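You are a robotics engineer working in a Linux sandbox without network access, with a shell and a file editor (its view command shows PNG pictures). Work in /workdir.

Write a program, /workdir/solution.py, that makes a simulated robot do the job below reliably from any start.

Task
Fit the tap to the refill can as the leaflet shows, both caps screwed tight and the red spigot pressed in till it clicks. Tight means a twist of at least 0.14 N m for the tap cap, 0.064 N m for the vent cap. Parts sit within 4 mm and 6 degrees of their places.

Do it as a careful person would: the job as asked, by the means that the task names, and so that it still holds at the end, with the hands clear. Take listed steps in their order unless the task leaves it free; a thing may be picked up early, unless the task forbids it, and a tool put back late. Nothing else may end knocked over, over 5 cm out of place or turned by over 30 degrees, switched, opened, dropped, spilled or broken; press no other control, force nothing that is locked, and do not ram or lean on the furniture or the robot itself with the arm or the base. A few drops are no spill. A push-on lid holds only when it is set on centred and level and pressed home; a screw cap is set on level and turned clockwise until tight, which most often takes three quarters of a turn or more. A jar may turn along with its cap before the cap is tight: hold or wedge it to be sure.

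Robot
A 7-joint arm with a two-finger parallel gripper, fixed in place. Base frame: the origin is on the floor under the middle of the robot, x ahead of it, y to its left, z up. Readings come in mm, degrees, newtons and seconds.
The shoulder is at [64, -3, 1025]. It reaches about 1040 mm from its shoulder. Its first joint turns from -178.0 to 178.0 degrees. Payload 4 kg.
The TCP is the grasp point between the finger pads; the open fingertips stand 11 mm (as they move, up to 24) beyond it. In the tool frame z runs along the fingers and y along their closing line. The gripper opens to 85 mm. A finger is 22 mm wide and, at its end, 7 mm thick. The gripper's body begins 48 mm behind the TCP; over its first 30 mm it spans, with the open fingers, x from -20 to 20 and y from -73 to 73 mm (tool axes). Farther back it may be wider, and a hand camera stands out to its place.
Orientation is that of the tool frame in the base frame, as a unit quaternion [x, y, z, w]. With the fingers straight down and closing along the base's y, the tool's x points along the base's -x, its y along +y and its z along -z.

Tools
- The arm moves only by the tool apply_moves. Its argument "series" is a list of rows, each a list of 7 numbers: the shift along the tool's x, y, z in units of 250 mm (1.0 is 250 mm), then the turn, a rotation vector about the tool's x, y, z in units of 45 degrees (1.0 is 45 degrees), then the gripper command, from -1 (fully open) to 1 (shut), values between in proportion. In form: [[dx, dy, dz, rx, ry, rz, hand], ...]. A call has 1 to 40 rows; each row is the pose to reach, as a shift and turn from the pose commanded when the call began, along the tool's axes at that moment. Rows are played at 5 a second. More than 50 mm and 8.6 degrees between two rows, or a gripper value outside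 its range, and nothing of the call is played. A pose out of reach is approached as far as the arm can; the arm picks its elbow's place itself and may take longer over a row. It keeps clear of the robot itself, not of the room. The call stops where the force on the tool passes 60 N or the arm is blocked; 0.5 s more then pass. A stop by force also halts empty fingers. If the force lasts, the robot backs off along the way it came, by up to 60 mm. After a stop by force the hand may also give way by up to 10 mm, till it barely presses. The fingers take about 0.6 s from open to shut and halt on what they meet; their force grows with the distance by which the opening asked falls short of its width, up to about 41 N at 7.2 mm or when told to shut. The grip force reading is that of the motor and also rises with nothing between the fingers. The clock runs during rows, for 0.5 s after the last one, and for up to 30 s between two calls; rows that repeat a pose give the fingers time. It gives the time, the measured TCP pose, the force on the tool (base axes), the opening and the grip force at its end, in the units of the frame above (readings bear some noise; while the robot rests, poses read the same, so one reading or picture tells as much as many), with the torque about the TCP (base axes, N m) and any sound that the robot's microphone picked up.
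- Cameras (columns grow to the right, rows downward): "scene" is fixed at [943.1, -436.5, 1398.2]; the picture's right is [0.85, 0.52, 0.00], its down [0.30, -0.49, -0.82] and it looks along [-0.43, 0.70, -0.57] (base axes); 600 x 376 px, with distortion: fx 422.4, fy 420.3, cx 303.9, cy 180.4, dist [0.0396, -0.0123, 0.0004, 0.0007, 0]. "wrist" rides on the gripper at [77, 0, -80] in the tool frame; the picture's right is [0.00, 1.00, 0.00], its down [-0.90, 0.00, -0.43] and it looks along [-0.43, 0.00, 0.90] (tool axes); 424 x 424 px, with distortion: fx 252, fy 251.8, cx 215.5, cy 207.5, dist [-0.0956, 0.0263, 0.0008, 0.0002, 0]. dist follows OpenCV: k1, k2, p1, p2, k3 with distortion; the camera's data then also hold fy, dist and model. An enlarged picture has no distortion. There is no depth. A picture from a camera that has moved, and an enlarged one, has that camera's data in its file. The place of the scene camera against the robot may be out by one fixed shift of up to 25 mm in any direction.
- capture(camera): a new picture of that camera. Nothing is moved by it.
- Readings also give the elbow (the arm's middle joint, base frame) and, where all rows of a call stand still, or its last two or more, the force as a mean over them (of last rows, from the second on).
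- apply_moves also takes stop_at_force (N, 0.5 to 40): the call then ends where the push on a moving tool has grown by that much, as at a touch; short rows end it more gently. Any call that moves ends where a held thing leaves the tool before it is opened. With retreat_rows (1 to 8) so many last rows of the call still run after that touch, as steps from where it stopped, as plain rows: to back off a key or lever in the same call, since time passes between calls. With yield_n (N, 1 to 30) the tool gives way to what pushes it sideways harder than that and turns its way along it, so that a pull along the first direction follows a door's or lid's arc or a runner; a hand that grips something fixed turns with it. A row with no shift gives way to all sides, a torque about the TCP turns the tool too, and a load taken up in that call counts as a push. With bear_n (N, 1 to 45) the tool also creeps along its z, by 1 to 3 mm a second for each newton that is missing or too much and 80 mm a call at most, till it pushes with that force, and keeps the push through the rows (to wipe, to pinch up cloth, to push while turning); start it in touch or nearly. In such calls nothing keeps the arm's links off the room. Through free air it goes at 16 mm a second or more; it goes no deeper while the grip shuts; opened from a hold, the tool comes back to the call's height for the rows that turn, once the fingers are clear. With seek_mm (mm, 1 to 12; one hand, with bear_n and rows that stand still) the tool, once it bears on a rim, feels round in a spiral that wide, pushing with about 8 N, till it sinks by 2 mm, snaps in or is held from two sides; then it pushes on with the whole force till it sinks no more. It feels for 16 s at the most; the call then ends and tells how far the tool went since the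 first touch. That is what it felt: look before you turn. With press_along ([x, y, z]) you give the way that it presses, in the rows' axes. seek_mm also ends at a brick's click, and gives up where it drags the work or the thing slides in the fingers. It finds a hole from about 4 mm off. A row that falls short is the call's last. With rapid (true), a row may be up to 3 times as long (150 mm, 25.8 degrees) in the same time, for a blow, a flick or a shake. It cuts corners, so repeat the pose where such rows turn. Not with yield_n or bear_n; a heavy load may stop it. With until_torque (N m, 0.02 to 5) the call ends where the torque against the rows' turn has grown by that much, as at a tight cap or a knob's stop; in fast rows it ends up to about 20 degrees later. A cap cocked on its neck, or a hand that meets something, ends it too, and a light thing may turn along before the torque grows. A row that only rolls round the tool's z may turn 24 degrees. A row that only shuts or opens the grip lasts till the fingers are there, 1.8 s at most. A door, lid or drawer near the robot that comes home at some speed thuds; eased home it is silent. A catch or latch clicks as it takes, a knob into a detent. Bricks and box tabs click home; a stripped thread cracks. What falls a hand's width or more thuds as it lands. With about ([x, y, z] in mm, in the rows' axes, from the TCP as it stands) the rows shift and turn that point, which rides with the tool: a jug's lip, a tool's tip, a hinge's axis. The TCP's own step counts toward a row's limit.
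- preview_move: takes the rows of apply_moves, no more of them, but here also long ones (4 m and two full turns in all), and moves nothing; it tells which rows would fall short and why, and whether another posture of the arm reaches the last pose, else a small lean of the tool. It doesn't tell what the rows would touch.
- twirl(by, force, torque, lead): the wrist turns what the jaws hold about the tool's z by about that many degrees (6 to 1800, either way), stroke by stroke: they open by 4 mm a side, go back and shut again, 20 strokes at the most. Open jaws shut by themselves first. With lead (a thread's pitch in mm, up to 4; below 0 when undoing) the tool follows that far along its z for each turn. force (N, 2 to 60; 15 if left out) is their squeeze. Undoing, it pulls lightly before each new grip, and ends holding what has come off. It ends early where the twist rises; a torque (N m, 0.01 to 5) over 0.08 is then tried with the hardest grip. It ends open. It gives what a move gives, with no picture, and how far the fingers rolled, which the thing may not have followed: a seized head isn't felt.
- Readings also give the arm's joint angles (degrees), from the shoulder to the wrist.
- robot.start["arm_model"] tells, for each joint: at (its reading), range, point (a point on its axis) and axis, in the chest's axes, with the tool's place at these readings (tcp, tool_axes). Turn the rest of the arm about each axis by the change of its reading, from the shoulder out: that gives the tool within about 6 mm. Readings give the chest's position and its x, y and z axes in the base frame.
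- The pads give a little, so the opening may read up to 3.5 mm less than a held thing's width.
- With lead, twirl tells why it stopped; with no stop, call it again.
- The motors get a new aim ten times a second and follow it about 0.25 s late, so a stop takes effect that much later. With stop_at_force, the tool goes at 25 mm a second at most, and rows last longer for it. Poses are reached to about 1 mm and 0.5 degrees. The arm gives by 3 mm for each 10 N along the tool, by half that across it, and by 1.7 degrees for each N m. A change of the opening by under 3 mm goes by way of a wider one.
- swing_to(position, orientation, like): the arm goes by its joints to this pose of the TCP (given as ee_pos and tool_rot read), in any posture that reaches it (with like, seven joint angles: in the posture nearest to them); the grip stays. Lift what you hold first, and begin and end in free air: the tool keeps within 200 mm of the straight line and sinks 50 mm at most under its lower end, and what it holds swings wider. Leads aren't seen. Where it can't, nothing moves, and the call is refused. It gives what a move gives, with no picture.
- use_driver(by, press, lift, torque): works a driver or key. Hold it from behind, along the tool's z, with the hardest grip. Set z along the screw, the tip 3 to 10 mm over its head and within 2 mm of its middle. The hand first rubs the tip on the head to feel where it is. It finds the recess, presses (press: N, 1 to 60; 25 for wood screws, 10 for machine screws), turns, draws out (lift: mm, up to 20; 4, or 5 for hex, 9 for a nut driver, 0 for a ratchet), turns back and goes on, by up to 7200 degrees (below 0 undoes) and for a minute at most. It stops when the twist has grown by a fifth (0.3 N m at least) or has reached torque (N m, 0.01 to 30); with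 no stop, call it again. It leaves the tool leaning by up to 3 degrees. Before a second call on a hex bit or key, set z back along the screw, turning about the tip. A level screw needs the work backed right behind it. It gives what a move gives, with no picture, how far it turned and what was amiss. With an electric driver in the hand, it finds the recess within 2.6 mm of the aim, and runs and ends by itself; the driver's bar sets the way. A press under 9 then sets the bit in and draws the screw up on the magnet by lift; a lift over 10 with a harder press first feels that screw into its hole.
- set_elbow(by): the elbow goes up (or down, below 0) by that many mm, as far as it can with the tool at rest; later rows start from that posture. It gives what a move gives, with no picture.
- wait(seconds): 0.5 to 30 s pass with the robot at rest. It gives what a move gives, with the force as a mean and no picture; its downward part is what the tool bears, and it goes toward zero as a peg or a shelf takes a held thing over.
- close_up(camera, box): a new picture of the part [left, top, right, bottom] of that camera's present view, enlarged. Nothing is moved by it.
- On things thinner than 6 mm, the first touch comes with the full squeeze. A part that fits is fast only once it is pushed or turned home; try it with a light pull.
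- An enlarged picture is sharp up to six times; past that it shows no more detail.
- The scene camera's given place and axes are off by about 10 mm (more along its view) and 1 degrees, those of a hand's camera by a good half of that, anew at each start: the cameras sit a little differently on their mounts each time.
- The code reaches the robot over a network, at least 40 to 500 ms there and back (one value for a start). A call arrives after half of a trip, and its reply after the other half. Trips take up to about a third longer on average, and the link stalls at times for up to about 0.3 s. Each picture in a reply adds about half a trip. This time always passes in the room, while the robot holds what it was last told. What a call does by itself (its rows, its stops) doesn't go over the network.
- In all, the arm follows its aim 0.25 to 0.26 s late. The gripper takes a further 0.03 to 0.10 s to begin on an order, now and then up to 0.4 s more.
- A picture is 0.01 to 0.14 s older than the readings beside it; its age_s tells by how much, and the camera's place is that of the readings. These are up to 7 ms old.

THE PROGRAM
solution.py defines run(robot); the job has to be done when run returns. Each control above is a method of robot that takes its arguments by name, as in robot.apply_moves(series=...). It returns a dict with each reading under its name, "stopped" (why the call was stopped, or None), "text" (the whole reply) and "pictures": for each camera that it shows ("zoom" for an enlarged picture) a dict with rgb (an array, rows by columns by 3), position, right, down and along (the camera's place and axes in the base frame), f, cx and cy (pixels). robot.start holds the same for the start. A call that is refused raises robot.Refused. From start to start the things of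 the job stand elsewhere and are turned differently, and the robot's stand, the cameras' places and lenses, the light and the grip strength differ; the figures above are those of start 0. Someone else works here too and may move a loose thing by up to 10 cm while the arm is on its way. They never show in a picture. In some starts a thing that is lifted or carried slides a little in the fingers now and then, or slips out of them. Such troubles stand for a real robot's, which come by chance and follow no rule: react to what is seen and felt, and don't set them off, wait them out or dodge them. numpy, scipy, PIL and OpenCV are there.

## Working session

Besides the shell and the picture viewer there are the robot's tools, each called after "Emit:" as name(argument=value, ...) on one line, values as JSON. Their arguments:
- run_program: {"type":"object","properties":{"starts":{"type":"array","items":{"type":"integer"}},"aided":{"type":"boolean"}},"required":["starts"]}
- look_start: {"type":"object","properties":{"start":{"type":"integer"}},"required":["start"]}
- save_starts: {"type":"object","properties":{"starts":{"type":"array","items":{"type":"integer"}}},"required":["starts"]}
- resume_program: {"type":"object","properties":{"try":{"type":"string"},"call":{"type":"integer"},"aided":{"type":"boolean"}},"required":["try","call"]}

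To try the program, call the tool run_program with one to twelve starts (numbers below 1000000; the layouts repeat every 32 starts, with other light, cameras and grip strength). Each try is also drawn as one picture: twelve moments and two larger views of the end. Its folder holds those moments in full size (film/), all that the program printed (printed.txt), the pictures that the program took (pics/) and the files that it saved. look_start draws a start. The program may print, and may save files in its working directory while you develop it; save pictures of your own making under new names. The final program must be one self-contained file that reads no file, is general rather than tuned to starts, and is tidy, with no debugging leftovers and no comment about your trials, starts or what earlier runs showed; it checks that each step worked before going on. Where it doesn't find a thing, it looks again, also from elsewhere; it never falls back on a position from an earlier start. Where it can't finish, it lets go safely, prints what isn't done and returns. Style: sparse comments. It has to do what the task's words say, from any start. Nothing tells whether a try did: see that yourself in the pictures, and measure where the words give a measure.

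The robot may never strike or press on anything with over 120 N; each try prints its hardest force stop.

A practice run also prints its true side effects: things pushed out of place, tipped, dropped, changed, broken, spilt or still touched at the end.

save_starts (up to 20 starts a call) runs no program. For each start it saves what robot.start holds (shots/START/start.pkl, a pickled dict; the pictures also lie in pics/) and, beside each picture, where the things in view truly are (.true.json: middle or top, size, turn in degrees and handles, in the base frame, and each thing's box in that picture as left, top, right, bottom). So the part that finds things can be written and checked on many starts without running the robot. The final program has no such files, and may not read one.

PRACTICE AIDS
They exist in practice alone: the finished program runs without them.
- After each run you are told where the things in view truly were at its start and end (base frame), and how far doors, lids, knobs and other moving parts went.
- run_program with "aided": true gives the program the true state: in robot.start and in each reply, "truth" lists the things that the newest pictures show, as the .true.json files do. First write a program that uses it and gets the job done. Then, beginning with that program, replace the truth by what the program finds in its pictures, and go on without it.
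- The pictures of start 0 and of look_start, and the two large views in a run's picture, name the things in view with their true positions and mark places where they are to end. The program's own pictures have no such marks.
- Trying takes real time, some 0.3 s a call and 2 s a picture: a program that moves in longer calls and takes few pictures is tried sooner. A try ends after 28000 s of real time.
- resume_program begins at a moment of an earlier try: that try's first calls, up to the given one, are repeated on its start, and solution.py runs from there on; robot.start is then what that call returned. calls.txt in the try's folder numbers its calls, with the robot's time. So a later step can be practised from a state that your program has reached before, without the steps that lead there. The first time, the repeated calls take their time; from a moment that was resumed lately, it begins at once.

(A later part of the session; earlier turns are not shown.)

```bash
cd /workdir; ls runs/049_start48 runs/049_start48/film | head -60; head -c 1500 runs/049_start48/calls.txt; echo; awk -F'[][]' '$2>=380 && $2<=425' runs/049_start48/notes.txt | cut -c1-250
```

```text
runs/049_start48:
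calls.txt
film
film.png
notes.txt
pics
printed.txt
solution.py
trace.txt
views.pkl

runs/049_start48/film:
00_0s.png
01_46s.png
02_76s.png
03_130s.png
04_165s.png
05_238s.png
06_299s.png
07_419s.png
08_524s.png
09_728s.png
10_853s.png
11_957s.png
1 8.3 s apply_moves
2 10.3 s set_elbow
3 10.9 s close_up
4 14.0 s apply_moves
5 14.4 s close_up
6 19.0 s apply_moves
7 19.4 s close_up
8 23.7 s apply_moves
9 24.1 s close_up
10 27.8 s apply_moves
11 28.2 s close_up
12 31.7 s apply_moves
13 32.1 s close_up
14 35.8 s apply_moves
15 36.2 s close_up
16 45.9 s apply_moves
17 46.4 s close_up
18 50.4 s apply_moves
19 50.8 s close_up
20 54.4 s apply_moves
21 54.8 s close_up
22 59.2 s apply_moves
23 59.7 s close_up
24 63.3 s apply_moves
25 63.7 s close_up
26 70.3 s apply_moves
27 70.8 s close_up
28 74.6 s apply_moves
29 75.8 s apply_moves
30 76.8 s apply_moves
31 78.0 s apply_moves
32 78.4 s close_up
33 80.5 s apply_moves
34 82.2 s apply_moves
35 83.8 s apply_moves
36 84.2 s close_up
37 95.2 s apply_moves
38 96.3 s apply_moves
39 97.5 s apply_moves
40 97.9 s close_up
41 98.5 s close_up
42 99.8 s apply_moves
43 106.1 s apply_moves
44 107.9 s apply_moves
45 109.2 s apply_moves
46 111.7 s apply_moves
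47 112.1 s close_up
48 115.5 s apply_moves
49 115.9 s close_up
50 121.4 s apply_moves
51 124.0 s set_elbow
52 124.5 s close_up
53 130.4 s apply_moves
54 130.9 s close_up
55 134.9 s apply_moves
56 135.4 s close_up
57 139.6 s apply_moves
58 140.0 s close_up
59 144.9 s apply_moves
60 146.0 s apply_moves
61 147.1 s apply_moves
62 148.2 s apply_moves
63 149.4 s apply_moves
64 149.8 s close_up
65 151.7 s apply_moves
66 153.3 s apply_moves
67 154.9 s apply_moves
68 155.4 s close_up
69 165.4 s apply_moves
70 166.6 s apply_moves
71 167.8 s apply_move
[382]   rolled 275 of 275 [  0.02  -0.19 157.27] yaw 44 T 0.02 [-0.4 -1.4  6.9] 56.8 J [  35.8 -141.8] 
[387] travel 41 26.7 [467.83 500.09 979.75] 139
[399]   target [-0.24  0.61  0.  ] 0.02 0.86 0.89
[399]   regrip lean 0 [ 0.    0.   -0.88] 2.2 0.6 0.88
[399]    check [-0.02 -0.59  0.  ] 0.94
[411] travel 7 29.8 [ 463.44  421.91 1106.27] 121
[414] travel 14 100.0 [ 543.15  320.32 1039.09] 70
[419] travel 10 100.0 [ 395.13  297.48 1028.16] 79
[423]   attune [ 0.01 -0.02  0.02 -0.06 -0.05  0.07] [0.95, 0.93, 0.98]
[423] can [467.67 499.78 739.83] -105.54 sup [0.96, 0.93, 0.97]
[423] travel 17 100.0 [ 458.87  459.61 1061.3 ] 91
```

```bash
cd /workdir; cat src/05_dev.py; cat src/30_arm.py
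```

```text
import pickle as _pickle, sys as _sys, time as _time, numpy as _np
_np.set_printoptions(precision=2,suppress=True,linewidth=220)
_LOG=[]; _OUT=open('notes.txt','w'); _T=[0.0]; _TR=open('trace.txt','w')
def note(*a):
    print(f'[{_T[0]:.0f}]',*a,file=_OUT,flush=True)
def trace(arm):
    r=arm.reply; _T[0]=r['time']
    extra={k:v for k,v in r.items() if not k.startswith('stopped') and k not in('time','ee_pos','tool_rot','ft_force','ft_torque','gripper_width','gripper_force','joint angles','stopped','text','pictures','elbow','chest position','chest axes','truth','arm_model',"joints allow a turn about the tool's z of",'mean force','stops so far')}
    who=[];f=_sys._getframe(2)
    while f and len(who)<3: who.append(f.f_code.co_name);f=f.f_back
    print(r['time'],'<'.join(who),'p',r['ee_pos'],'yaw %.1f lean %.1f'%(heading(-arm.pose.R[:,0]),180-arm.pose.tilt),'F',r.get('mean force',r['ft_force']),'T',r['ft_torque'],'w',r['gripper_width'],r['gripper_force'],'q',[round(q) for q in r['joint angles']],(r['stopped'] or '')[:70],extra or '',file=_TR,flush=True)
    if who[0]=='travel': extra=''
    if r['stopped'] and 'as much as was asked' not in r['stopped'] or extra: note('!!',who[1:],(r['stopped'] or '')[:90],str(extra or '')[:200])
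def keep(name,view):
    _LOG.append([name,view,[],_T[0]])
    if len(_LOG)>13:
        import copy; v=copy.copy(_LOG[-14][1]); v.smooth=None; v.shades={}; _LOG[-14][1]=v
def mark(views,model,pose):
    for l in _LOG[-12:]:
        if any(l[1] is v for v in views): l[2].append((model,pose))
def dump():
    out=[]
    for name,v,marks,t in _LOG:
        dots=[v.project(p(m.edges(p,v,5,True)[0])) for m,p in marks]
        out.append(dict(name=name,t=t,rgb=v.rgb,f=v.f,centre=v.centre,pose=(v.pose.p,v.pose.R),given=(v.given.p,v.given.R),blind=_np.packbits(v.blind),dots=dots,marks=[(getattr(m,'name','can' if m is CAN else 'flange'),p.p,p.R) for m,p in marks]))
    _pickle.dump(out,open('views.pkl','wb'))
class Counted:
    def __init__(s,robot): s._r=robot; s.n=0; s.start=robot.start; s.Refused=robot.Refused
    def __getattr__(s,k):
        def f(**a):
            s.n+=1; return getattr(s._r,k)(**a)
        return f
def save(job,name):
    class P(_pickle.Pickler):
        def persistent_id(s,o):
            if o is job.robot: return 'robot'
            for k in ('CAN','STRAINER','RING','CAP','SPIGOT','VENT','BOARD','LEAFLET','FLANGE','HEAD'):
                if o is globals()[k]: return k
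            if isinstance(o,type) and o.__name__ in ('Job','Bench','Arm','Eyes','Room','Pose','Model','Solid','View','Plan','Part','Hold','Cap'): return o.__name__
    with open(name+'.pkl','wb') as f: P(f).dump(job)
    note('SAVED',name,'call',job.robot.n)
def load(robot,path):
    class U(_pickle.Unpickler):
        def persistent_load(s,k): return robot if k=='robot' else globals()[k]
    return U(open(path,'rb')).load()


# ---------------------------------------------------------------- the arm

class Room:
    """What the hand has to keep clear of."""

    def __init__(self):
        self.table = self.clutter = None
        self.things = {}
        self.edge = np.zeros(3)

    def beyond(self, points):
        """How far points lie toward the table's front edge, past the line where it is safe."""
        return points[..., :2] @ self.edge[:2] + self.edge[2]

    def before_wall(self, points):
        """How far points lie in front of the leaflet's back, where the table ends."""
        if LEAFLET not in self.things:
            return np.full(points.shape[:-1], np.inf)
        leaflet = self.things[LEAFLET]
        return LEAFLET_DEPTH + (points - leaflet.p) @ unit(leaflet.axis * [1, 1, 0])

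    def admits(self, part, pose):
        """Whether the part can be there: not in the leaflet, nor in the table, though it may overhang the edge."""
        points, middle = pose(part.points), pose(part.middle)
        if LEAFLET in self.things and LEAFLET.solids[0].gap(self.things[LEAFLET].local(middle)) < 5:
            return False
        return points[self.beyond(points) <= max(25, self.beyond(middle)), 2].min() > self.table - 3.5

    def gap(self, points, without=(), table=True):
        """The least distance of each set of points (the last two axes) from the room."""
        flat = points.reshape(-1, 3)
        gap = np.minimum(self.before_wall(flat), 100.0)
        if table and self.table is not None:
            gap = np.minimum(gap, flat[:, 2] - self.table)
        for model, pose in self.things.items():
            if model not in without:
                near = np.flatnonzero(np.linalg.norm(flat - pose.p, axis=1) < model.span + 45)
                local = pose.local(flat[near])
                for solid in model.solids:
                    if len(near) and solid not in without:
                        gap[near] = np.minimum(gap[near], solid.gap(local))
        if self.clutter is not None:
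            gap = np.minimum(gap, self.clutter.query(flat, distance_upper_bound=45)[0] - 4)
        return gap.reshape(points.shape[:-1]).min(-1)


class Arm:
    """Moves the tool through absolute poses, with the elbow kept up."""

    def __init__(self, robot, room):
        self.robot, self.room = robot, room
        start, model = robot.start, robot.start["arm_model"]
        points = np.array(model["point"])
        self.shoulder = np.array(start["chest position"]) + [points[0, 0], points[0, 1], points[1, 2]]
        self.upper, self.fore, self.hand = (np.linalg.norm(a - b) for a, b in (
            (points[3], points[1]), (points[5], points[3]), (model["tcp"], points[5])))
        self.stretch = self.upper + self.fore - 13
        self.command = -1.0
        self.load = None
        self.heard = ""
        self.read(start)
        self.aim = self.pose

    def read(self, reply):
        self.reply = reply
        self.pose = Pose(reply["ee_pos"], Rot.from_quat(reply["tool_rot"]).as_matrix())
        self.width = reply["gripper_width"]
        self.joints = np.array(reply["joint angles"])
        self.force = np.array(reply.get("mean force", reply["ft_force"]))
        self.torque = np.array(reply["ft_torque"])
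        self.stopped = reply.get("stopped")
        self.heard += str(reply.get("heard", ""))
        trace(self)  # DEV

    def forearm(self, w):
        """The forearm's axes, z along it and x below it, with the elbow up and the wrist that far from the shoulder."""
        d = np.linalg.norm(w)
        pitch = np.arcsin(w[2] / d) - np.arccos(np.clip((self.fore ** 2 + d ** 2 - self.upper ** 2) / (2 * self.fore * d), -1, 1))
        side = unit(np.array([-w[1], w[0], 0]))
        along = np.array([side[1] * np.cos(pitch), -side[0] * np.cos(pitch), np.sin(pitch)])
        return np.array([np.cross(side, along), side, along]).T

    def hinge(self, p, z):
        """The sixth joint's axis."""
        return unit(np.cross(self.forearm(p - self.hand * z - self.shoulder)[:, 2], z) + 1e-9)

    def roll(self, pose):
        """The last joint's angle at that pose."""
        hinge, y = self.hinge(pose.p, pose.axis), -pose.R[:, 1]
        return np.degrees(np.arctan2(np.cross(y, hinge) @ pose.axis, hinge @ y))

    def rolled(self, p, z, roll):
        y = -turn(-z, roll) @ self.hinge(p, z)
        return Pose(p, np.array([np.cross(y, z), y, z]).T)

    def reaches(self, pose, roll_limit=160, least_bend=15, slack=0):
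        w = pose.p - self.hand * pose.axis - self.shoulder
        if not 330 < np.linalg.norm(w) < self.stretch + slack:
            return False
        z = pose.axis @ self.forearm(w)
        return least_bend < angle(z, Z) < 112 and abs(heading(z)) < 115 and abs(self.roll(pose)) < roll_limit

    def strain(self, pose):
        """A cost for poses near the arm's limits or far from its present roll."""
        w, roll = pose.p - self.hand * pose.axis - self.shoulder, self.roll(pose)
        return (max(0, np.linalg.norm(w) + 18 - self.stretch) / 6 + max(0, 40 - angle(pose.axis, self.forearm(w)[:, 2])) / 10
                + max(0, abs(roll) - 135) / 15 + abs(roll - self.joints[6]) / 200)

    @property
    def hold(self):
        """The tool's pose on the held part."""
        pose = self.load[1].inv()
        return Hold(pose.p, pose.R, self.width)

    @property
    def carried(self):
        """The held part's pose."""
        return self.pose @ self.load[1]

    def points(self):
        points = hand_points(round(max(self.width, 42.5 * (1 - self.command))))
        if self.load:
            part, held = self.load
            points = np.vstack([points, held(part.points[::8]), held(part.points[4::16] * [0.6, 0.6, 1])])
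        return points

    def play(self, poses, **options):
        """Plays poses as rows; tells whether they ran to their end."""
        for first in range(0, len(poses), 40):
            chunk = poses[first:first + 40]
            steps = [self.aim.inv() @ pose for pose in chunk]
            rows = [[*(s.p / 250), *(Rot.from_matrix(s.R).as_rotvec(degrees=True) / 45), self.command] for s in steps]
            self.read(self.robot.apply_moves(series=np.array(rows).tolist(), **options))
            miss = np.linalg.norm(self.pose.p - chunk[-1].p)
            if self.stopped or "bear_n" in options or miss > 14:
                self.aim = self.pose
                return not self.stopped and "bear_n" in options
            self.aim = self.pose if miss > 2.5 > np.linalg.norm(self.force) else chunk[-1]
        return True

    def line(self, goal, step=30.0, swing=7.0, **options):
        return self.play(between(self.aim, goal, step, swing), **options)

    def settle(self, goal):
        """Goes to the goal and takes out what the arm falls short of it; tells whether it got there."""
        if not (self.near(goal, 25) or self.travel(goal)):
            return False
        for _ in range(4):
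            self.line(goal, step=15, swing=4)
            miss, twist = self.pose.p - goal.p, Rot.from_matrix(self.pose.R @ goal.R.T).as_rotvec(degrees=True)
            askew = np.linalg.norm(twist) > 0.9
            if self.stopped or np.linalg.norm(miss) < 0.7 and not askew:
                break
            self.aim = Pose(goal.p + 0.6 * miss, Rot.from_rotvec(0.7 * twist * askew, degrees=True).as_matrix() @ goal.R)
        return self.near(goal, 4)

    def near(self, goal, within):
        return np.linalg.norm(self.pose.p - goal.p) < within and turn_between(self.pose, goal) < within

    def rise(self, by):
        goal = self.aim.shifted(Z * by)
        self.line(goal, step=15)
        if not self.stopped and not self.near(goal, 3):
            self.line(goal, step=15)

    def preset(self, width):
        """Sets the opening that the fingers take during the next move."""
        self.command = float(np.clip(1 - width / 42.5, -1, 1))

    def grip(self, width):
        self.preset(width)
        self.play([self.aim] * 3)

    def holds(self):
        return self.reply["gripper_force"] > 3 and self.width > 2.5

    def hindered(self):
        return bool(self.stopped) or np.linalg.norm(self.force) > 6

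    def across(self, first, last, step=40, swing=8):
        """Poses that swing the wrist round the shoulder, and bend and roll it evenly."""
        def state(pose, roll):
            w = pose.p - self.hand * pose.axis - self.shoulder
            z = pose.axis @ self.forearm(w)
            return np.r_[np.hypot(w[0], w[1]), heading(w), w[2], heading(z), angle(z, Z), roll + wrap(self.roll(pose) - roll)]

        def pose_of(s):
            w = turn(Z, s[1]) @ [s[0], 0, s[2]]
            z = self.forearm(w) @ turn(Z, s[3]) @ turn(Y, s[4]) @ Z
            return self.rolled(self.shoulder + w + self.hand * z, z, s[5])

        a, b, n = state(first, self.joints[6]), state(last, 0), 1
        while n < 200:
            poses = [pose_of(a + (b - a) * k / n) for k in range(1, n + 1)]
            stride = max(max(np.linalg.norm(q.p - p.p) / step, turn_between(p, q) / swing)
                         for p, q in itertools.pairwise([first] + poses))
            if stride < 1:
                break
            n = int(n * stride) + 1
        return poses

    def route(self, goal, level):
        """Poses up to that height of the TCP, across and down to the goal."""
        def raised(pose):
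            w = pose.p - self.hand * pose.axis - self.shoulder
            z = min(w[2] + max(level - pose.p[2], 0), max(w[2], 500))
            inward = min(1, np.sqrt((self.stretch + 3) ** 2 - z ** 2) / np.hypot(w[0], w[1]))
            up = np.r_[w[:2] * inward, z]
            along = self.forearm(up)[:, 2]
            unbend = turn(np.cross(pose.axis, along), max(0, angle(pose.axis, along) - 112))
            return pose.shifted(up - w).turned(unbend, self.shoulder + up)

        first, last = raised(self.aim), raised(goal)
        return between(self.aim, first, 38) + self.across(first, last) + between(last, goal, 38)

    def wanted(self, poses, goal, most):
        """The gap to keep at each pose on the way to the goal: near either end no more than there is."""
        points = self.points()
        return np.minimum(most, np.min([self.room.gap(end(points)) - 2 + np.linalg.norm([q.p - end.p for q in poses], axis=1) / 4
                                        for end in (self.aim, goal)], axis=0))

    def low_route(self, goal, via):
        """Poses that take the held part past a point to the goal, each as low as is clear; or None."""
        def over(pose, point):
            return pose.shifted((point - pose(held.p)) * [1, 1, 0])

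        held, points = self.load[1], self.points()
        start, turned = self.aim(held.p), over(goal, via)
        swing = [self.aim] + self.across(self.aim, turned.shifted(Z * (start - turned(held.p))[2]), 20, 6)
        poses = [over(pose, point) for pose, point in zip(swing, np.linspace(start, via, len(swing)))]
        poses = [Pose([*q.p[:2], self.aim.p[2]], q.R) for q in poses] + between(turned, goal, 20)
        levels = np.arange(self.room.table + 20, self.room.table + 380, 12)
        heights = []
        for pose, want in zip(poses, self.wanted(poses, goal, 18)):
            blocked = self.room.gap(pose(points) + (levels - pose.p[2])[:, None, None] * Z) < want
            heights.append(levels[blocked].max(initial=levels[0]) + 12)
        heights = np.maximum(maximum_filter1d(heights, 3), min(self.aim.p[2], goal.p[2]))
        heights[len(swing):] = np.maximum.accumulate(heights[len(swing):])
        poses = [self.aim] + [Pose([*q.p[:2], z], q.R) for q, z in zip(poses, heights)] + [goal]
        poses = [pose for a, b in itertools.pairwise(poses) for pose in between(a, b, 24)]
        return poses if heights.max() < levels[-1] and all(self.reaches(q, 175, 10, 10) for q in poses[::2]) else None

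    def follow(self, poses):
        self.play(poses + poses[-1:] * 2)
        if not self.stopped and abs(self.joints[2]) > 42:
            self.read(self.robot.set_elbow(by=250))
            self.aim = self.pose

    def lowest_route(self, goal):
        points, best = self.points(), None
        for level in min(self.aim.p[2], goal.p[2]) + np.arange(0, 400, 45):
            poses = self.route(goal, level)
            lack = np.maximum(self.wanted(poses, goal, 28) - self.room.gap(np.array([q(points) for q in poses])), 0)
            if best is None or lack @ lack < 0.9 * best[0]:
                best = lack @ lack, poses
            if best[0] < 4:
                break
        note("travel", len(best[1]), round(self.room.gap(np.array([q(points) for q in best[1]]), table=False).min(), 1), goal.p, round(self.roll(goal)))  # DEV
        return best[1]

    def untangle(self):
        """Brings a shoulder or wrist that has flipped over back, high up, where both are nearly straight."""
        bearing, roll = heading(self.pose.p - self.shoulder), np.copysign(90, self.roll(self.pose))
        w = turn(Z, bearing) @ [340, 0, 330]
        z = self.forearm(w) @ turn(Y, 18) @ Z
        pose = self.rolled(self.shoulder + w + self.hand * z, z, roll)
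        self.follow(self.lowest_route(pose))
        note("!! untangle", self.joints, self.pose.p)  # DEV
        if self.pose.p[2] > pose.p[2] - 50:
            with contextlib.suppress(self.robot.Refused):
                self.read(self.robot.swing_to(position=pose.p.tolist(), orientation=Rot.from_matrix(pose.R).as_quat().tolist(),
                                              like=[bearing, 6, 0, 100, 0, 18, roll]))
                self.aim = self.pose
        note("!! untangled", self.joints, self.pose.p)  # DEV

    def travel(self, goal):
        """Goes to the goal at the lowest level that is clear; tells whether it got there."""
        for attempt in range(3):
            if attempt == 2 or self.joints[5] < 0 or abs(wrap(self.joints[0] - heading(self.pose.p - self.shoulder))) > 90:
                self.untangle()
            self.follow(self.lowest_route(goal))
            if self.stopped or self.near(goal, 10):
                break
        return self.near(goal, 10)
```

```bash
cd /workdir; awk '$1>=380 && $1<=412' runs/049_start48/trace.txt | cut -c1-260; echo; grep -E "grip<regrip" runs/049_start48/trace.txt | cut -c1-200
```

```text
382.2 play<roll_cap<drive p [467.9, 500.8, 921.7] yaw 75.9 lean 0.1 F [-0.4, -1.4, 6.9] T [-0.17, 0.16, 0.02] w 56.8 27.0 q [63, 55, 36, 47, -29, 85, -142]  
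384.3 play<grip<release p [467.9, 500.8, 921.8] yaw 75.9 lean 0.1 F [0.13, -0.04, 0.16] T [-0.02, -0.01, 0.01] w 72.1 0.1 q [63, 55, 36, 47, -28, 85, -142]  
386.0 play<line<rise p [467.7, 501.6, 973.7] yaw 75.8 lean 0.1 F [-0.6, -0.9, 0.5] T [0.02, -0.04, 0.01] w 72.1 0.2 q [61, 54, 36, 39, -28, 93, -144]  
387.1 play<line<rise p [468.0, 500.2, 979.7] yaw 75.8 lean 0.1 F [0.4, 0.5, 0.4] T [0.01, 0.0, 0.01] w 72.1 0.1 q [61, 54, 36, 38, -28, 94, -144]  
396.2 play<follow<travel p [467.4, 499.8, 1002.4] yaw 10.2 lean 0.3 F [0.8, -0.6, -0.1] T [0.01, -0.01, -0.02] w 72.1 0.1 q [50, 52, -5, 32, 4, 96, 138]  
397.8 play<follow<travel p [467.8, 499.9, 979.6] yaw 10.2 lean 0.3 F [-0.06, -0.01, -0.57] T [-0.01, -0.03, -0.01] w 72.1 0.0 q [50, 52, -2, 37, 2, 91, 139]  
398.9 play<line<settle p [467.8, 500.0, 979.8] yaw 10.2 lean 0.3 F [-0.14, -0.36, -0.16] T [0.0, -0.04, 0.03] w 72.1 0.0 q [50, 52, -2, 37, 2, 91, 139]  
401.5 play<line<settle p [466.6, 499.7, 977.1] yaw 10.2 lean 0.3 F [0.7, 0.0, -0.2] T [0.0, -0.03, -0.02] w 72.1 0.0 q [50, 52, -2, 38, 2, 91, 139]  
402.6 play<line<settle p [467.6, 501.0, 976.9] yaw 10.2 lean 0.3 F [-0.3, 0.4, -0.2] T [-0.02, 0.0, -0.02] w 72.1 0.1 q [50, 52, -2, 37, 2, 91, 139]  
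405.9 play<line<regrip p [468.3, 500.4, 920.4] yaw 10.2 lean 0.3 F [0.5, -0.1, -0.3] T [0.01, -0.01, 0.0] w 72.1 0.1 q [50, 53, -2, 46, 2, 82, 138]  
407.6 play<grip<regrip p [467.7, 502.5, 921.9] yaw 10.4 lean 0.4 F [0.41, 2.74, 0.92] T [-0.2, 0.02, -0.03] w 62.3 26.9 q [50, 53, -2, 45, 2, 82, 138]  
409.3 play<grip<release p [468.0, 500.5, 920.3] yaw 10.4 lean 0.4 F [0.1, 0.7, -0.06] T [0.01, 0.01, 0.02] w 78.0 0.0 q [50, 53, -2, 46, 2, 81, 139]  
411.0 play<line<rise p [468.7, 501.3, 978.8] yaw 10.4 lean 0.4 F [-0.3, -0.5, -0.2] T [-0.05, 0.0, 0.04] w 78.0 0.0 q [50, 52, -3, 36, 3, 91, 139]  

366.0 play<grip<regrip p [468.5, 500.0, 925.6] yaw -9.3 lean 0.3 F [-0.14, -0.11, 0.23] T [0.04, 0.01, 0.02] w 56.8 26.1 q [46, 54, -14, 45, 12, 83, 115]  
407.6 play<grip<regrip p [467.7, 502.5, 921.9] yaw 10.4 lean 0.4 F [0.41, 2.74, 0.92] T [-0.2, 0.02, -0.03] w 62.3 26.9 q [50, 53, -2, 45, 2, 82, 138]  
493.3 play<grip<regrip p [466.8, 502.5, 923.6] yaw 8.7 lean 0.3 F [0.89, 4.09, 1.19] T [-0.39, 0.02, -0.04] w 62.2 26.9 q [43, 55, -24, 45, 20, 83, 129]  
537.7 play<grip<regrip p [467.2, 502.2, 921.9] yaw 11.1 lean 0.3 F [0.63, 3.21, 0.58] T [-0.17, 0.05, -0.04] w 63.0 26.7 q [41, 56, -30, 45, 25, 84, 129]  
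583.4 play<grip<regrip p [466.6, 502.1, 922.6] yaw 5.6 lean 0.2 F [0.21, 2.04, 0.38] T [-0.13, -0.02, -0.06] w 62.5 26.4 q [41, 56, -30, 45, 24, 84, 124]  
662.6 play<grip<regrip p [467.1, 502.2, 923.2] yaw 7.1 lean 0.3 F [0.63, 2.79, 1.48] T [-0.12, 0.03, -0.06] w 62.6 27.4 q [39, 57, -37, 45, 30, 85, 123]  
752.6 play<grip<regrip p [466.9, 502.2, 922.4] yaw 8.8 lean 0.3 F [0.36, 2.69, 1.08] T [-0.14, 0.04, -0.03] w 62.5 26.4 q [41, 56, -31, 45, 25, 84, 126]  
836.5 play<grip<regrip p [466.9, 502.1, 921.8] yaw 9.3 lean 0.2 F [0.7, 2.88, 0.31] T [-0.09, -0.03, -0.01] w 62.9 27.0 q [39, 57, -37, 45, 30, 85, 125]  
922.0 play<grip<regrip p [466.2, 502.1, 922.0] yaw 7.3 lean 0.2 F [0.63, 2.83, 0.43] T [-0.13, 0.0, -0.04] w 62.5 26.8 q [41, 56, -30, 46, 25, 83, 125]  
```

```bash
cd /workdir; grep -E "examine|RESET|INJECT|TURNED|catch|!!|lowered|put down|recognise" runs/049_start56/notes.txt | cut -c1-200
```

```text
[0] catch 0
[10] !! ['travel', 'overview']  {'out of reach, approached as far as the arm can': 'row 1'}
[26] !! ['travel', 'overview']  {'out of reach, approached as far as the arm can': 'row 1'}
[59]   recognise strainer [689.3  287.94 770.48] tilt 0.3 yaw 8 sup 0.95 ov 0.94 sh 0.94
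[93]   recognise strainer [687.66 286.31 770.38] tilt 0.1 yaw -5 sup 0.97 ov 0.95 sh 0.95
[124]   lowered [0.42 0.69 1.44] 0.1 [0.8 0.1 0.5] False
[137] examine strainer [ -0.73   0.36 131.32] tilt 0.7 yaw 2.3 0.97 0.95
[150]   recognise sealing ring [607.68 212.81 763.67] tilt 0.8 yaw 1 sup 0.97 ov 0.8 sh 0.98
[173]   lowered [-0.24 -0.96  1.55] 0.4 [ 0.8 -0.2  1.1] False
[186] examine sealing ring [ -1.69   0.33 169.14] tilt 0.7 yaw -106.2 1.0 0.95
[206] examine sealing ring [ -0.09  -0.01 169.13] tilt 0.5 yaw -105.7 1.0 0.95
[227]   recognise tap cap [536.62 454.04 764.39] tilt 0.2 yaw -166 sup 0.96 ov 0.95 sh 0.95
[260]   lowered [ 0.1  -0.37 -0.4 ] 1.2 [ 0.2  2.  -0.5] False
[370] !! ['roll_cap', 'drive'] stopped in row 3: the torque grew by the amount asked; the commanded pose is now the measu 
[375] TURNED 745.5700954719546
[402] examine tap cap [ -0.29   0.04 152.28] tilt 0.1 yaw 9.1 0.99 0.87
[402] RESET 9.067924066794184
[566]   lowered [-0.34 -0.22 -0.83] 0.1 [1.1 1.1 0.4] False
[570] !! INJECTED CATCH tap cap
[578] !! snagged [ -0.25  -0.56 -15.27] None
[582] !! ['follow', 'travel'] stopped in row 8: the arm was blocked; the commanded pose is now the measured one 
[618] !! ['carry', 'hover']  {'out of reach, approached as far as the arm can': 'row 1'}
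[631]   lowered [ 0.31 -0.57 19.33] 0.4 [0.3 0.3 0.8] False
[639] !! ['press', 'deliver'] stopped in row 6: it sank and bears again, or is held from two sides; the commanded pose i {'the tool went since the first touch': [-2.9, -2.3, -20.3]}
[645] !! ['roll_cap', 'drive'] stopped in row 11: the torque grew by the amount asked; the commanded pose is now the meas 
[667] !! ['travel', 'look']  {'out of reach, approached as far as the arm can': 'row 1'}
[673] !! ['travel', 'look']  {'out of reach, approached as far as the arm can': 'row 1'}
[680] examine tap cap [  0.32  -1.29 159.7 ] tilt 26.2 yaw -41.4 0.99 0.89
[702] examine tap cap [  0.1   -1.37 159.84] tilt 26.2 yaw 135.5 0.86 0.86
[713]   recognise tap cap [285.97 537.74 921.49] tilt 26.4 yaw -147 sup 0.97 ov 0.89 sh 0.9
[744]   lowered [-0.66  0.26  0.06] 1.4 [0.1 0.4 0. ] False
[834] !! ['roll_cap', 'drive'] stopped in row 6: the torque grew by the amount asked; the commanded pose is now the measu 
[840] TURNED 713.121360620168
[867] examine tap cap [ -0.01  -0.21 153.43] tilt 0.2 yaw 28.0 0.98 0.86
[867] RESET 27.986056679645664
[980]   lowered [ 0.01 -0.1   0.34] 0.3 [-0.2  0.  -0.5] False
[1067] !! ['roll_cap', 'drive'] stopped in row 7: the torque grew by the amount asked; the commanded pose is now the measu 
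[1095] !! ['roll_cap', 'drive'] stopped in row 3: the torque grew by the amount asked; the commanded pose is now the measu 
[1097] TURNED 714.3270782613565
[1112] !! ['travel', 'look']  {'out of reach, approached as far as the arm can': 'row 1'}
[1122] examine tap cap [  0.15  -0.44 153.55] tilt 0.1 yaw 26.5 0.99 0.87
[1122] RESET 26.47546231537303
[1237]   lowered [-0.34 -0.25  0.06] 0.2 [ 1.2  0.7 -0.9] False
[1322] !! ['roll_cap', 'drive'] stopped in row 5: the torque grew by the amount asked; the commanded pose is now the measu 
[1328] TURNED 712.2996085550949
[1354] examine tap cap [  0.09  -0.2  153.43] tilt 0.2 yaw 29.5 1.0 0.85
[1373] !! ['travel', 'look']  {'out of reach, approached as far as the arm can': 'row 1'}
[1373]   recognise spigot [762.48 142.52 760.48] tilt 0.5 yaw 49 sup 0.96 ov 0.97 sh 0.98
[1407]   lowered [ 0.72  0.12 -5.14] 1.1 [0.2 0.3 0.3] True
[1410] !! ['lower', 'fit_spigot'] stopped in row 8: the force on the tool changed by as much as was asked; the commanded pos {'heard': 'snap'}
[1410]   lowered [ 1.09 -0.02  1.85] 1.0 [ 0.8  2.9 -1.3] False
[1425] examine spigot [  0.64  -0.02 180.28] tilt 0.9 yaw -149.8 0.98 0.96
[1448]   recognise vent cap [563.71 350.18 748.94] tilt 0.2 yaw 32 sup 0.97 ov 0.9 sh 0.9
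[1473]   lowered [ 0.24  0.32 -1.02] 1.1 [0.8 0.2 0.2] False
[1548] !! ['roll_cap', 'drive'] stopped in row 9: the torque grew by the amount asked; the commanded pose is now the measu 
[1572] TURNED 452.06108570146836
[1595] examine vent cap [ 94.96  -0.15 148.14] tilt 0.4 yaw 146.2 0.97 0.83
```

```bash
cd /workdir; awk '$1>=560 && $1<=650' runs/049_start56/trace.txt | cut -c1-230; awk -F'[][]' '$2>=560 && $2<=650' runs/049_start56/notes.txt | cut -c1-200
```

```text
561.0 play<line<lower p [316.8, 620.9, 946.5] yaw -81.2 lean 7.7 F [-0.4, -0.6, -0.8] T [-0.02, -0.03, 0.0] w 56.8 42.8 q [55, 54, -32, 45, 22, 79, 23]  
565.7 play<lower<sight p [316.4, 620.9, 927.5] yaw -81.1 lean 7.6 F [1.1, 1.1, 0.4] T [-0.02, 0.01, 0.01] w 56.8 42.4 q [55, 55, -31, 48, 22, 76, 22] stopped in row 20: the force on the tool changed by as much as was ask 
570.3 play<roll_cap<sight p [314.3, 622.9, 926.1] yaw 168.9 lean 7.6 F [0.2, 0.0, 5.6] T [-0.34, 0.16, 0.05] w 56.8 42.7 q [70, 56, -3, 39, 10, 84, -84]  
571.1 play<line<rise p [313.8, 622.4, 926.2] yaw 169.0 lean 7.5 F [-0.2, 0.0, -13.9] T [0.33, -0.07, 0.0] w 56.8 42.0 q [70, 56, -2, 39, 10, 84, -84]  
571.9 play<line<rise p [314.3, 623.0, 926.2] yaw 168.9 lean 7.5 F [-1.05, -0.31, -14.29] T [0.19, -0.1, -0.03] w 56.8 42.6 q [70, 56, -2, 38, 9, 84, -84]  
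577.9 play<follow<carry p [317.5, 618.4, 932.6] yaw -81.5 lean 7.1 F [-0.25, -0.56, -15.27] T [0.12, -0.19, -0.02] w 56.4 41.8 q [56, 54, -27, 47, 18, 77, 24]  
579.7 play<press<snagged p [314.7, 623.9, 928.4] yaw -81.0 lean 7.9 F [-2.4, 2.94, -2.97] T [-0.11, -0.36, 0.01] w 56.4 41.8 q [56, 54, -26, 48, 18, 75, 24]  
581.9 play<follow<travel p [351.9, 508.9, 965.2] yaw -107.1 lean 18.2 F [-4.1, 4.4, -25.3] T [0.09, -0.11, 0.14] w 54.2 42.5 q [39, 48, -28, 56, 2, 82, 14] stopped in row 8: the arm was blocked; the commanded pose is now the m 
585.3 play<follow<travel p [283.3, 489.0, 1074.2] yaw -59.6 lean 25.7 F [0.02, -0.17, -0.02] T [-0.01, -0.02, 0.02] w 54.2 42.6 q [49, 18, -32, 88, 29, 57, 30]  
591.0 play<follow<travel p [292.8, 491.7, 1075.2] yaw 155.3 lean 29.5 F [-0.07, 0.03, -0.2] T [0.01, -0.01, 0.03] w 54.2 41.8 q [49, 14, -11, 92, -12, 47, -80]  
594.0 play<follow<travel p [293.2, 557.5, 1151.6] yaw 168.4 lean 7.6 F [-0.04, 0.05, 0.47] T [0.04, -0.02, -0.03] w 54.2 42.0 q [66, 40, -8, 30, 7, 103, -81]  
597.4 play<follow<travel p [125.9, 550.0, 1079.2] yaw -137.0 lean 38.6 F [-0.15, 0.45, 0.01] T [0.02, 0.01, 0.01] w 54.2 42.4 q [100, 33, -7, 68, 42, 86, -74]  
600.4 play<follow<travel p [187.9, 449.4, 1087.5] yaw -177.9 lean 36.6 F [-0.26, -0.25, -0.19] T [0.02, 0.01, 0.0] w 54.2 41.5 q [85, 3, -4, 108, 34, 46, -100]  
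604.1 play<follow<travel p [276.7, 506.5, 1100.2] yaw 145.0 lean 5.6 F [-0.03, 0.41, 0.02] T [-0.01, -0.04, 0.02] w 54.2 41.3 q [64, 33, 1, 52, -6, 93, -99]  
607.6 play<follow<travel p [114.3, 529.9, 1016.6] yaw -160.1 lean 43.8 F [-0.29, 0.44, -0.25] T [0.01, -0.01, 0.0] w 53.9 42.1 q [106, 45, 3, 61, 36, 96, -94]  
611.6 play<follow<travel p [141.3, 398.6, 1011.2] yaw -153.6 lean 44.7 F [-0.2, -0.26, -0.68] T [0.0, -0.04, 0.02] w 53.9 41.6 q [72, 10, -42, 124, 65, 57, -126]  
616.2 play<follow<carry p [294.5, 534.0, 947.6] yaw -121.8 lean 7.5 F [-0.39, -0.12, -0.45] T [0.01, -0.02, 0.01] w 53.9 41.7 q [42, 45, -49, 73, 37, 69, -33]  
618.2 follow<carry<hover p [294.6, 534.6, 947.7] yaw -121.8 lean 7.6 F [0.1, 0.0, -0.7] T [0.02, 0.03, -0.02] w 53.9 42.1 q [58, 37, -15, 74, 11, 62, -16]  {'out of reach, approached as far as the arm can': 'row 1'}
619.0 play<line<settle p [296.0, 533.8, 947.5] yaw -121.9 lean 7.6 F [-0.2, 0.0, 1.2] T [-0.04, 0.0, 0.02] w 53.9 42.6 q [58, 37, -15, 74, 12, 63, -16]  
624.5 play<follow<carry p [296.3, 534.5, 947.9] yaw -143.3 lean 8.6 F [-0.4, -0.02, 1.58] T [0.02, 0.0, 0.02] w 53.9 41.2 q [63, 36, -9, 75, 10, 62, -37]  
625.4 play<line<settle p [296.4, 534.5, 947.9] yaw -143.3 lean 8.6 F [-0.06, -0.11, 1.97] T [-0.05, 0.03, 0.0] w 53.9 42.2 q [63, 36, -9, 75, 10, 62, -37]  
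626.1 play<line<settle p [296.1, 534.2, 947.9] yaw -143.4 lean 8.7 F [0.6, 0.4, 3.3] T [0.0, 0.05, 0.0] w 53.9 42.2 q [63, 36, -9, 75, 10, 62, -37]  
626.9 play<line<settle p [295.9, 534.2, 947.9] yaw -143.3 lean 8.7 F [1.0, 0.8, 2.0] T [0.0, 0.0, -0.01] w 53.9 41.7 q [63, 36, -9, 75, 10, 62, -37]  
627.7 play<line<settle p [294.2, 534.2, 947.3] yaw -143.3 lean 8.6 F [-0.9, -1.3, 1.2] T [-0.07, 0.05, 0.0] w 53.9 42.3 q [63, 36, -9, 75, 10, 62, -37]  
629.9 play<line<lower p [294.4, 534.4, 947.4] yaw -143.3 lean 8.6 F [-0.5, -0.6, 4.1] T [-0.08, 0.04, 0.01] w 53.9 42.5 q [63, 36, -9, 75, 10, 62, -37]  
631.0 play<lower<deliver p [294.3, 534.3, 947.3] yaw -143.3 lean 8.6 F [0.3, 0.3, 0.8] T [-0.01, 0.02, -0.02] w 53.9 42.3 q [63, 36, -9, 75, 10, 62, -37] stopped in row 3: the force on the tool changed by as much as was aske 
639.2 play<press<deliver p [291.9, 532.7, 927.1] yaw -143.3 lean 8.4 F [-0.73, -0.76, 2.65] T [0.02, -0.01, 0.01] w 53.9 42.1 q [63, 37, -9, 77, 10, 58, -37] stopped in row 6: it sank and bears again, or is held from two sides;  {
640.4 play<grip<screw p [291.9, 532.7, 927.1] yaw -143.3 lean 8.4 F [0.07, -0.04, 0.33] T [-0.03, 0.01, -0.01] w 53.9 41.7 q [63, 37, -9, 77, 10, 58, -37]  
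644.7 play<roll_cap<drive p [290.0, 537.6, 924.8] yaw 176.5 lean 8.5 F [0.1, -0.2, 1.3] T [-0.01, 0.11, -0.08] w 53.9 42.0 q [73, 40, 4, 72, 6, 64, -75] stopped in row 11: the torque grew by the amount asked; the commanded  
646.1 play<grip<release p [289.9, 537.6, 924.9] yaw 177.0 lean 8.6 F [0.19, 0.1, 0.11] T [-0.01, -0.02, 0.06] w 69.4 0.1 q [72, 40, 4, 72, 6, 64, -75]  
647.5 play<line<rise p [289.9, 536.1, 983.4] yaw 177.0 lean 8.6 F [-0.2, 0.6, -0.6] T [0.0, 0.01, 0.02] w 69.3 0.0 q [72, 37, 4, 66, 5, 72, -74]  
[560]   in hand [ 0.09  0.02 -0.16] [ 0.01 -0.15 -0.21] 0.96 0.85 0.88 56.8
[560]   target [ 0.16 -0.31  0.  ] 0.26 1.0 0.81
[566]   lowered [-0.34 -0.22 -0.83] 0.1 [1.1 1.1 0.4] False
[570]   rolled 110 of 110 [ -0.23  -0.38 161.02] yaw -77 T 0.05 [0.2 0.  5.6] 56.8 J [ -2.6 -83.6] 
[570] !! INJECTED CATCH tap cap
[572] carry 5 [(22, 4), (22, 5), (22, 2), (22, 2), (22, 3)]
[578] !! snagged [ -0.25  -0.56 -15.27] None
[580]   press 2 {} [ -6.22   0.4  163.67] [-2.4   2.94 -2.97]  
[580] travel 8 -3.9 [ 359.24  501.34 1081.74] 23
[582] !! ['follow', 'travel'] stopped in row 8: the arm was blocked; the commanded pose is now the measured one 
[582] travel 11 35.0 [ 277.68  490.74 1070.77] 39
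[585] travel 22 100.0 [ 293.38  494.4  1076.4 ] -76
[591]   attune [-0.01 -0.    0.    0.    0.03  0.03] [0.17, 0.22, 0.19]
[591] can [293.5  585.78 665.67] -63.76 sup [0.15, 0.15, 0.18]
[591] travel 7 100.0 [ 291.92  557.03 1152.66] -79
[594] travel 11 100.0 [ 126.6   548.89 1077.23] -72
[597] travel 9 100.0 [ 188.45  449.2  1086.24] -101
[600] can [297.74 537.95 739.94] -105.9 overlap 0.75
[600] travel 11 100.0 [ 274.84  507.47 1100.05] -100
[604] travel 11 100.0 [ 114.63  528.14 1014.84] -96
[608] travel 8 100.0 [ 141.06  399.07 1011.63] -121
[612]   attune [-0.   -0.   -0.01 -0.02 -0.02  0.06] [0.86, 0.93, 0.95]
[612] can [298.2  537.85 739.44] -105.97 sup [0.85, 0.93, 0.94]
[612] carry 5 []
[612] travel 13 9.9 [295.85 534.2  947.65] -9
[618] !! ['carry', 'hover']  {'out of reach, approached as far as the arm can': 'row 1'}
[619]   in hand [ 0.09 -0.63  0.46] [  1.8   -1.06 -21.1 ] 0.63 0.55 0.84 53.9
[619]   target [ 0.27 -0.35  0.  ] -0.25 0.96 0.83
[619] carry 5 [(7, 1), (10, 21), (8, 14), (8, 16), (10, 29)]
[628]   in hand [ 0.1  -0.01 -0.03] [-0.24 -0.15 -0.19] 0.56 0.5 0.82 53.9
[628]   target [-0.18 -0.51  0.  ] -0.34 0.89 0.82
[631]   lowered [ 0.31 -0.57 19.33] 0.4 [0.3 0.3 0.8] False
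[639] !! ['press', 'deliver'] stopped in row 6: it sank and bears again, or is held from two sides; the commanded pose i {'the tool went since the first touch': [-2.9, -2.3, -20.3]}
[639]   press 4 {'seek_mm': 4} [  2.82  -2.26 162.36] [-0.73 -0.76  2.65]  time: 639.2
joint angles: [63.0, 37.1, -8.6, 77.3, 9.8, 58.3, -37.3]
[645] !! ['roll_cap', 'drive'] stopped in row 11: the torque grew by the amount asked; the commanded pose is now the meas 
[645]   rolled 40 of 125 [  0.88  -3.58 160.06] yaw -8 T -0.08 [ 0.1 -0.2  1.3] 53.9 J [  3.7 -75.4] STOP
[648] travel 31 25.4 [298.2  537.85 982.12] 138
```

```bash
cd /workdir; python3 - <<'E'
import re,glob
for f in sorted(glob.glob('runs/04[0-9]_start*/notes.txt')):
    v=[]
    cur=None
    for l in open(f):
        if 'pick tap cap' in l: cur='cap'
        if 'pick spigot' in l or 'pick vent' in l: cur=None
        m=re.search(r'regrip lean \S+ \[.*?\] (\S+) (\S+)',l)
        if m and cur: v.append(round(float(m.group(1))))
    if v and max(map(abs,v))>5: print(f.split('/')[1],v)
E
grep -n "class Cap" -A42 src/20_models.py; grep -n "def hold" -B2 -A22 src/20_models.py | head -70
```

```text
043_start56 [1, 7, -3, -1]
044_start18 [1, 0, 0, 1, 0, 0, -4, 3, 0, 0, -6, -3, 8, -1, 0, 1, 1, -1, 1, -1, 1, -7, -1, 2, -1]
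044_start54 [-1, 1, -4, 0, 5, 0, 4, 0, 0, 4, 0, 2, -6, 0, 7, 12, 16, 13, 14, 16, 0, -11, 17]
045_start104 [1, 0, -1, 2, 1, 0, 4, 1, 2, -9, -1, 0, 2, -3, -1, 1, 0, -2, 0, 0, 2, 2, 1, 0, 5, 1, 4, -1, -1, -4, 0, 1, 0, 0, -2, -2, -2, 1, -1, 4, 1]
045_start71 [3, -1, -1, 2, -1, 0, 0, 1, 0, 0, -2, 0, -1, 2, -2, 0, -1, 2, -1, 1, -1, 0, 0, 1, 0, 1, 1, -2, 0, -1, 1, 0, 0, -1, 1, 0, 6, -2, -2, 2, 0, 0, 0, 0, 1, -2, 1, -1, 2, -2, 1, 0, 0, 0, -1, 1, -2, 0, 1, 0, -1, -2]
045_start96 [3, -2, 8, 1, 0, -5, 2, -1]
046_start18 [-16, 0, -1, 0, 0, 1, 1, -1, -1, -2, 0, 0, 1, 0, 1, -1, 2]
047_start96 [2, -1, -4, 1, 26]
047_start97 [-1, 1, -1, -13, 0]
048_start18 [8, 1, -1, 0, -4, 0, 1, 2, 0, 0, 0]
049_start48 [20, 21, 2, 14, -20, 0, -9, 14, -11, 14, -1, 13, -10, -12, -8]
049_start56 [8, 1, -1, 0, -10, 0, 0, 1, -1, -4, 1, -2, 0, 2, 0, 1, -2, 0, 0, 1, 0, 0, -1]
60:class Cap(Part):
61-    """A screw cap: set on, it stands `thread` over its seat, which takes `turn`; it is tight from a twist of `tight`."""
62-    PITCH = 5.0
63-
64-    def __init__(self, *arguments, thread, tight, **options):
65-        super().__init__(*arguments, **options)
66-        self.thread, self.turn, self.tight = thread, 360 * thread / self.PITCH, tight
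67-
68-
69-VENT_X, CAN_TOP, NECK_TOP, VENT_TOP = 95.0, 145.0, 167.0, 161.0
70-
71-# The can's origin is under its big neck, x runs to its handle, and the label faces -y.
72-CAN = Model("yellow",
73-            [rounded(box((-29.8, 109.6), (-42.6, 42.6), (16, CAN_TOP - 15)), 15.1),
74-             lathe((23.6, CAN_TOP), (23.6, NECK_TOP)),
75-             lathe((8.4, CAN_TOP), (8.4, VENT_TOP), x=VENT_X),
76-             rounded([(125, 0, 41.5), (151, 0, 41.5), (160.4, 0, 51), (160.4, 0, 116), (151, 0, 125.7), (125, 0, 125.7)], 8.7)],
77-            [circle(23.6, NECK_TOP), circle(19.4, NECK_TOP), circle(8.4, VENT_TOP, VENT_X), circle(4.7, VENT_TOP, VENT_X)])
78-NECKS, HANDLE = CAN.solids[1:3], CAN.solids[3]
79-HANDLE_HOLDS = [Pose((156, 0, 0)) @ grasp(121, 100, 17, spin, lean) for lean in both_ways(SLIGHT + STEEP) for spin in (90, 270)]
80-
81-FLANGE = Model("white", [lathe((23.4, 36.2), (23.4, 37.7)), lathe((16.6, 37.7), (16.6, 41))],
82-               [circle(23.4, 37.7), circle(16.6, 41), circle(13.7, 41)], hole=circle(13.7, 41))
83-STRAINER = Part("strainer", "white", [lathe((13.5, 0), (17.5, 4), (18, 36.2)), *(s.points for s in FLANGE.solids)],
84-                FLANGE.rims, (0, 0, 131.5), 46, 15, [Grip(1, 37, 33, SLIGHT + STEEP), Grip(0, 12, 6, UPTURNED)],
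85-                squeeze=5, crown=FLANGE)
86-RING = Part("sealing ring", "black", [lathe((23.2, 0), (23.2, 4))], [circle(17.4, 4)],
87-            (0, 0, 169.3), 12, 16,
88-            [Grip(0, 3.5, -1.5, SLIGHT), Grip(0, 3.5, 0.7, (0, 4), cost=2), Grip(0, None, 0.6, (10, 18, 26, 36, 45, 54), cost=4)],
89-            squeeze=5, ends=False, hole=circle(17.4, 4))
90-CAP = Cap("tap cap", "blue",
91-          [lathe((27.9, 0), (28.6, 1.3), (28.6, 22.2), (28.3, 24.3)), lathe((13.4, 24), (13.4, 50)),
92-           lathe((6.3, 12.5), (5.4, 34.3)) @ turn(X, 90).T + 37.4 * Z],
93-          [circle(8.8, 50), circle(13.4, 50)], (0, 0, 152.8), 20, 2.5, [Grip(0, 15, 5, SLIGHT + STEEP + UPTURNED)],
94-          period=360, berth=3, ends=False, thread=10.45, tight=0.14)
95-HEAD = Model("red", [lathe((12.4, 23.3), (12.4, 26)), rounded(box((-15.3, 15.3), (-1.4, 1.4), (28.6, 39.8)), 2.2)])
96-SPIGOT = Part("spigot", "red", [lathe((6.7, 0), (8.3, 2.8), (8.3, 23.3)), *(s.points for s in HEAD.solids)], [],
97-              (0, 0, CAP.seat.p[2] + 26.5), 18, 5,
98-              [Grip(2, 36, 27.5, SLIGHT, (90, 270)), Grip(2, None, 27.5, (36, *STEEP), (90, 270), cost=2),
99-               Grip(0, 11, 9, (90, 103, 116, 129), cost=3), Grip(0, 4, -4, (64, 77), cost=4),
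100-               *(Grip(2, 35, 26, SLIGHT + STEEP, (off, 180 + off), 3 + abs(off) / 8) for off in both_ways((0, 10, 20, 30)))],
101-              squeeze=45, period=180, crown=HEAD)
102-VENT = Cap("vent cap", "white", [lathe((12.5, 0), (12.5, 15.4), (11, 17))], [], (VENT_X, 0, 147.3), 16, 2.5,
26-        self.lift, self.slack, self.height = lift, slack, self.points[:, 2].max()
27-
28:    def hold(self, grip, spin, lean):
29-        """That grip's hold, or None where a finger would meet another body of the part."""
30-        body = self.solids[grip.body]
31-        width = np.ptp(body.points @ turn(Z, spin) @ X)
32-        hold = grasp(grip.pinch, grip.lowest, width, spin, lean) if grip.pinch else nip(grip.lowest, width, spin, lean)
33-        pads = hold(box(np.linspace(-11, 11, 5), (-width / 2, width / 2), tip(width) - np.arange(0, 45, 5)))
34-        return hold if all(s is body or s.gap(pads).min() > self.berth for s in self.solids) else None
35-
36-    @functools.cached_property
37:    def holds(self):
38-        every = [(self.hold(grip, spin, lean), grip.cost)
39-                 for grip in self.grips for lean in both_ways(grip.leans) for spin in grip.spins]
40-        for z, y in itertools.product(circle(1, 0, n=24), (Z, -Z) if self.ends else ()):
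41-            every.append((Hold(self.middle - (tip(self.height) - 4) * z, np.array([np.cross(y, z), y, z]).T, self.height), 6))
42-        return {hold: cost for hold, cost in every if hold}
43-
44-    def resting(self, R, point):
45-        """The pose, so turned, in which it lies on a level surface with its middle over the point."""
46-        pose = Pose(point - R @ self.middle, R)
47-        return pose.shifted(Z * (point[2] - pose(self.points)[:, 2].min()))
48-
49-    @functools.cached_property
50-    def lying_tilt(self):
51-        return min(range(76, 91), key=lambda tilt: self.resting(turn(Y, tilt), 0 * Z)(self.middle)[2])
52-
53-    def ways_to_lay(self, hold):
54-        """The turns, upright or lying, in which a table under the part leaves room for the hand."""
55-        across = np.cross(Z, hold.axis) if 20 < hold.lean < 160 else hold.R[:, 1] * [1, 1, 0]
56-        return [R for R in (turn(across, tilt) for tilt in both_ways((0, self.lying_tilt)))
57-                if ((self.resting(R, 0 * Z) @ hold)(hand_points(hold.width))[:, 2] - margins(hold.width)).min() > -0.5]
58-
59-
```

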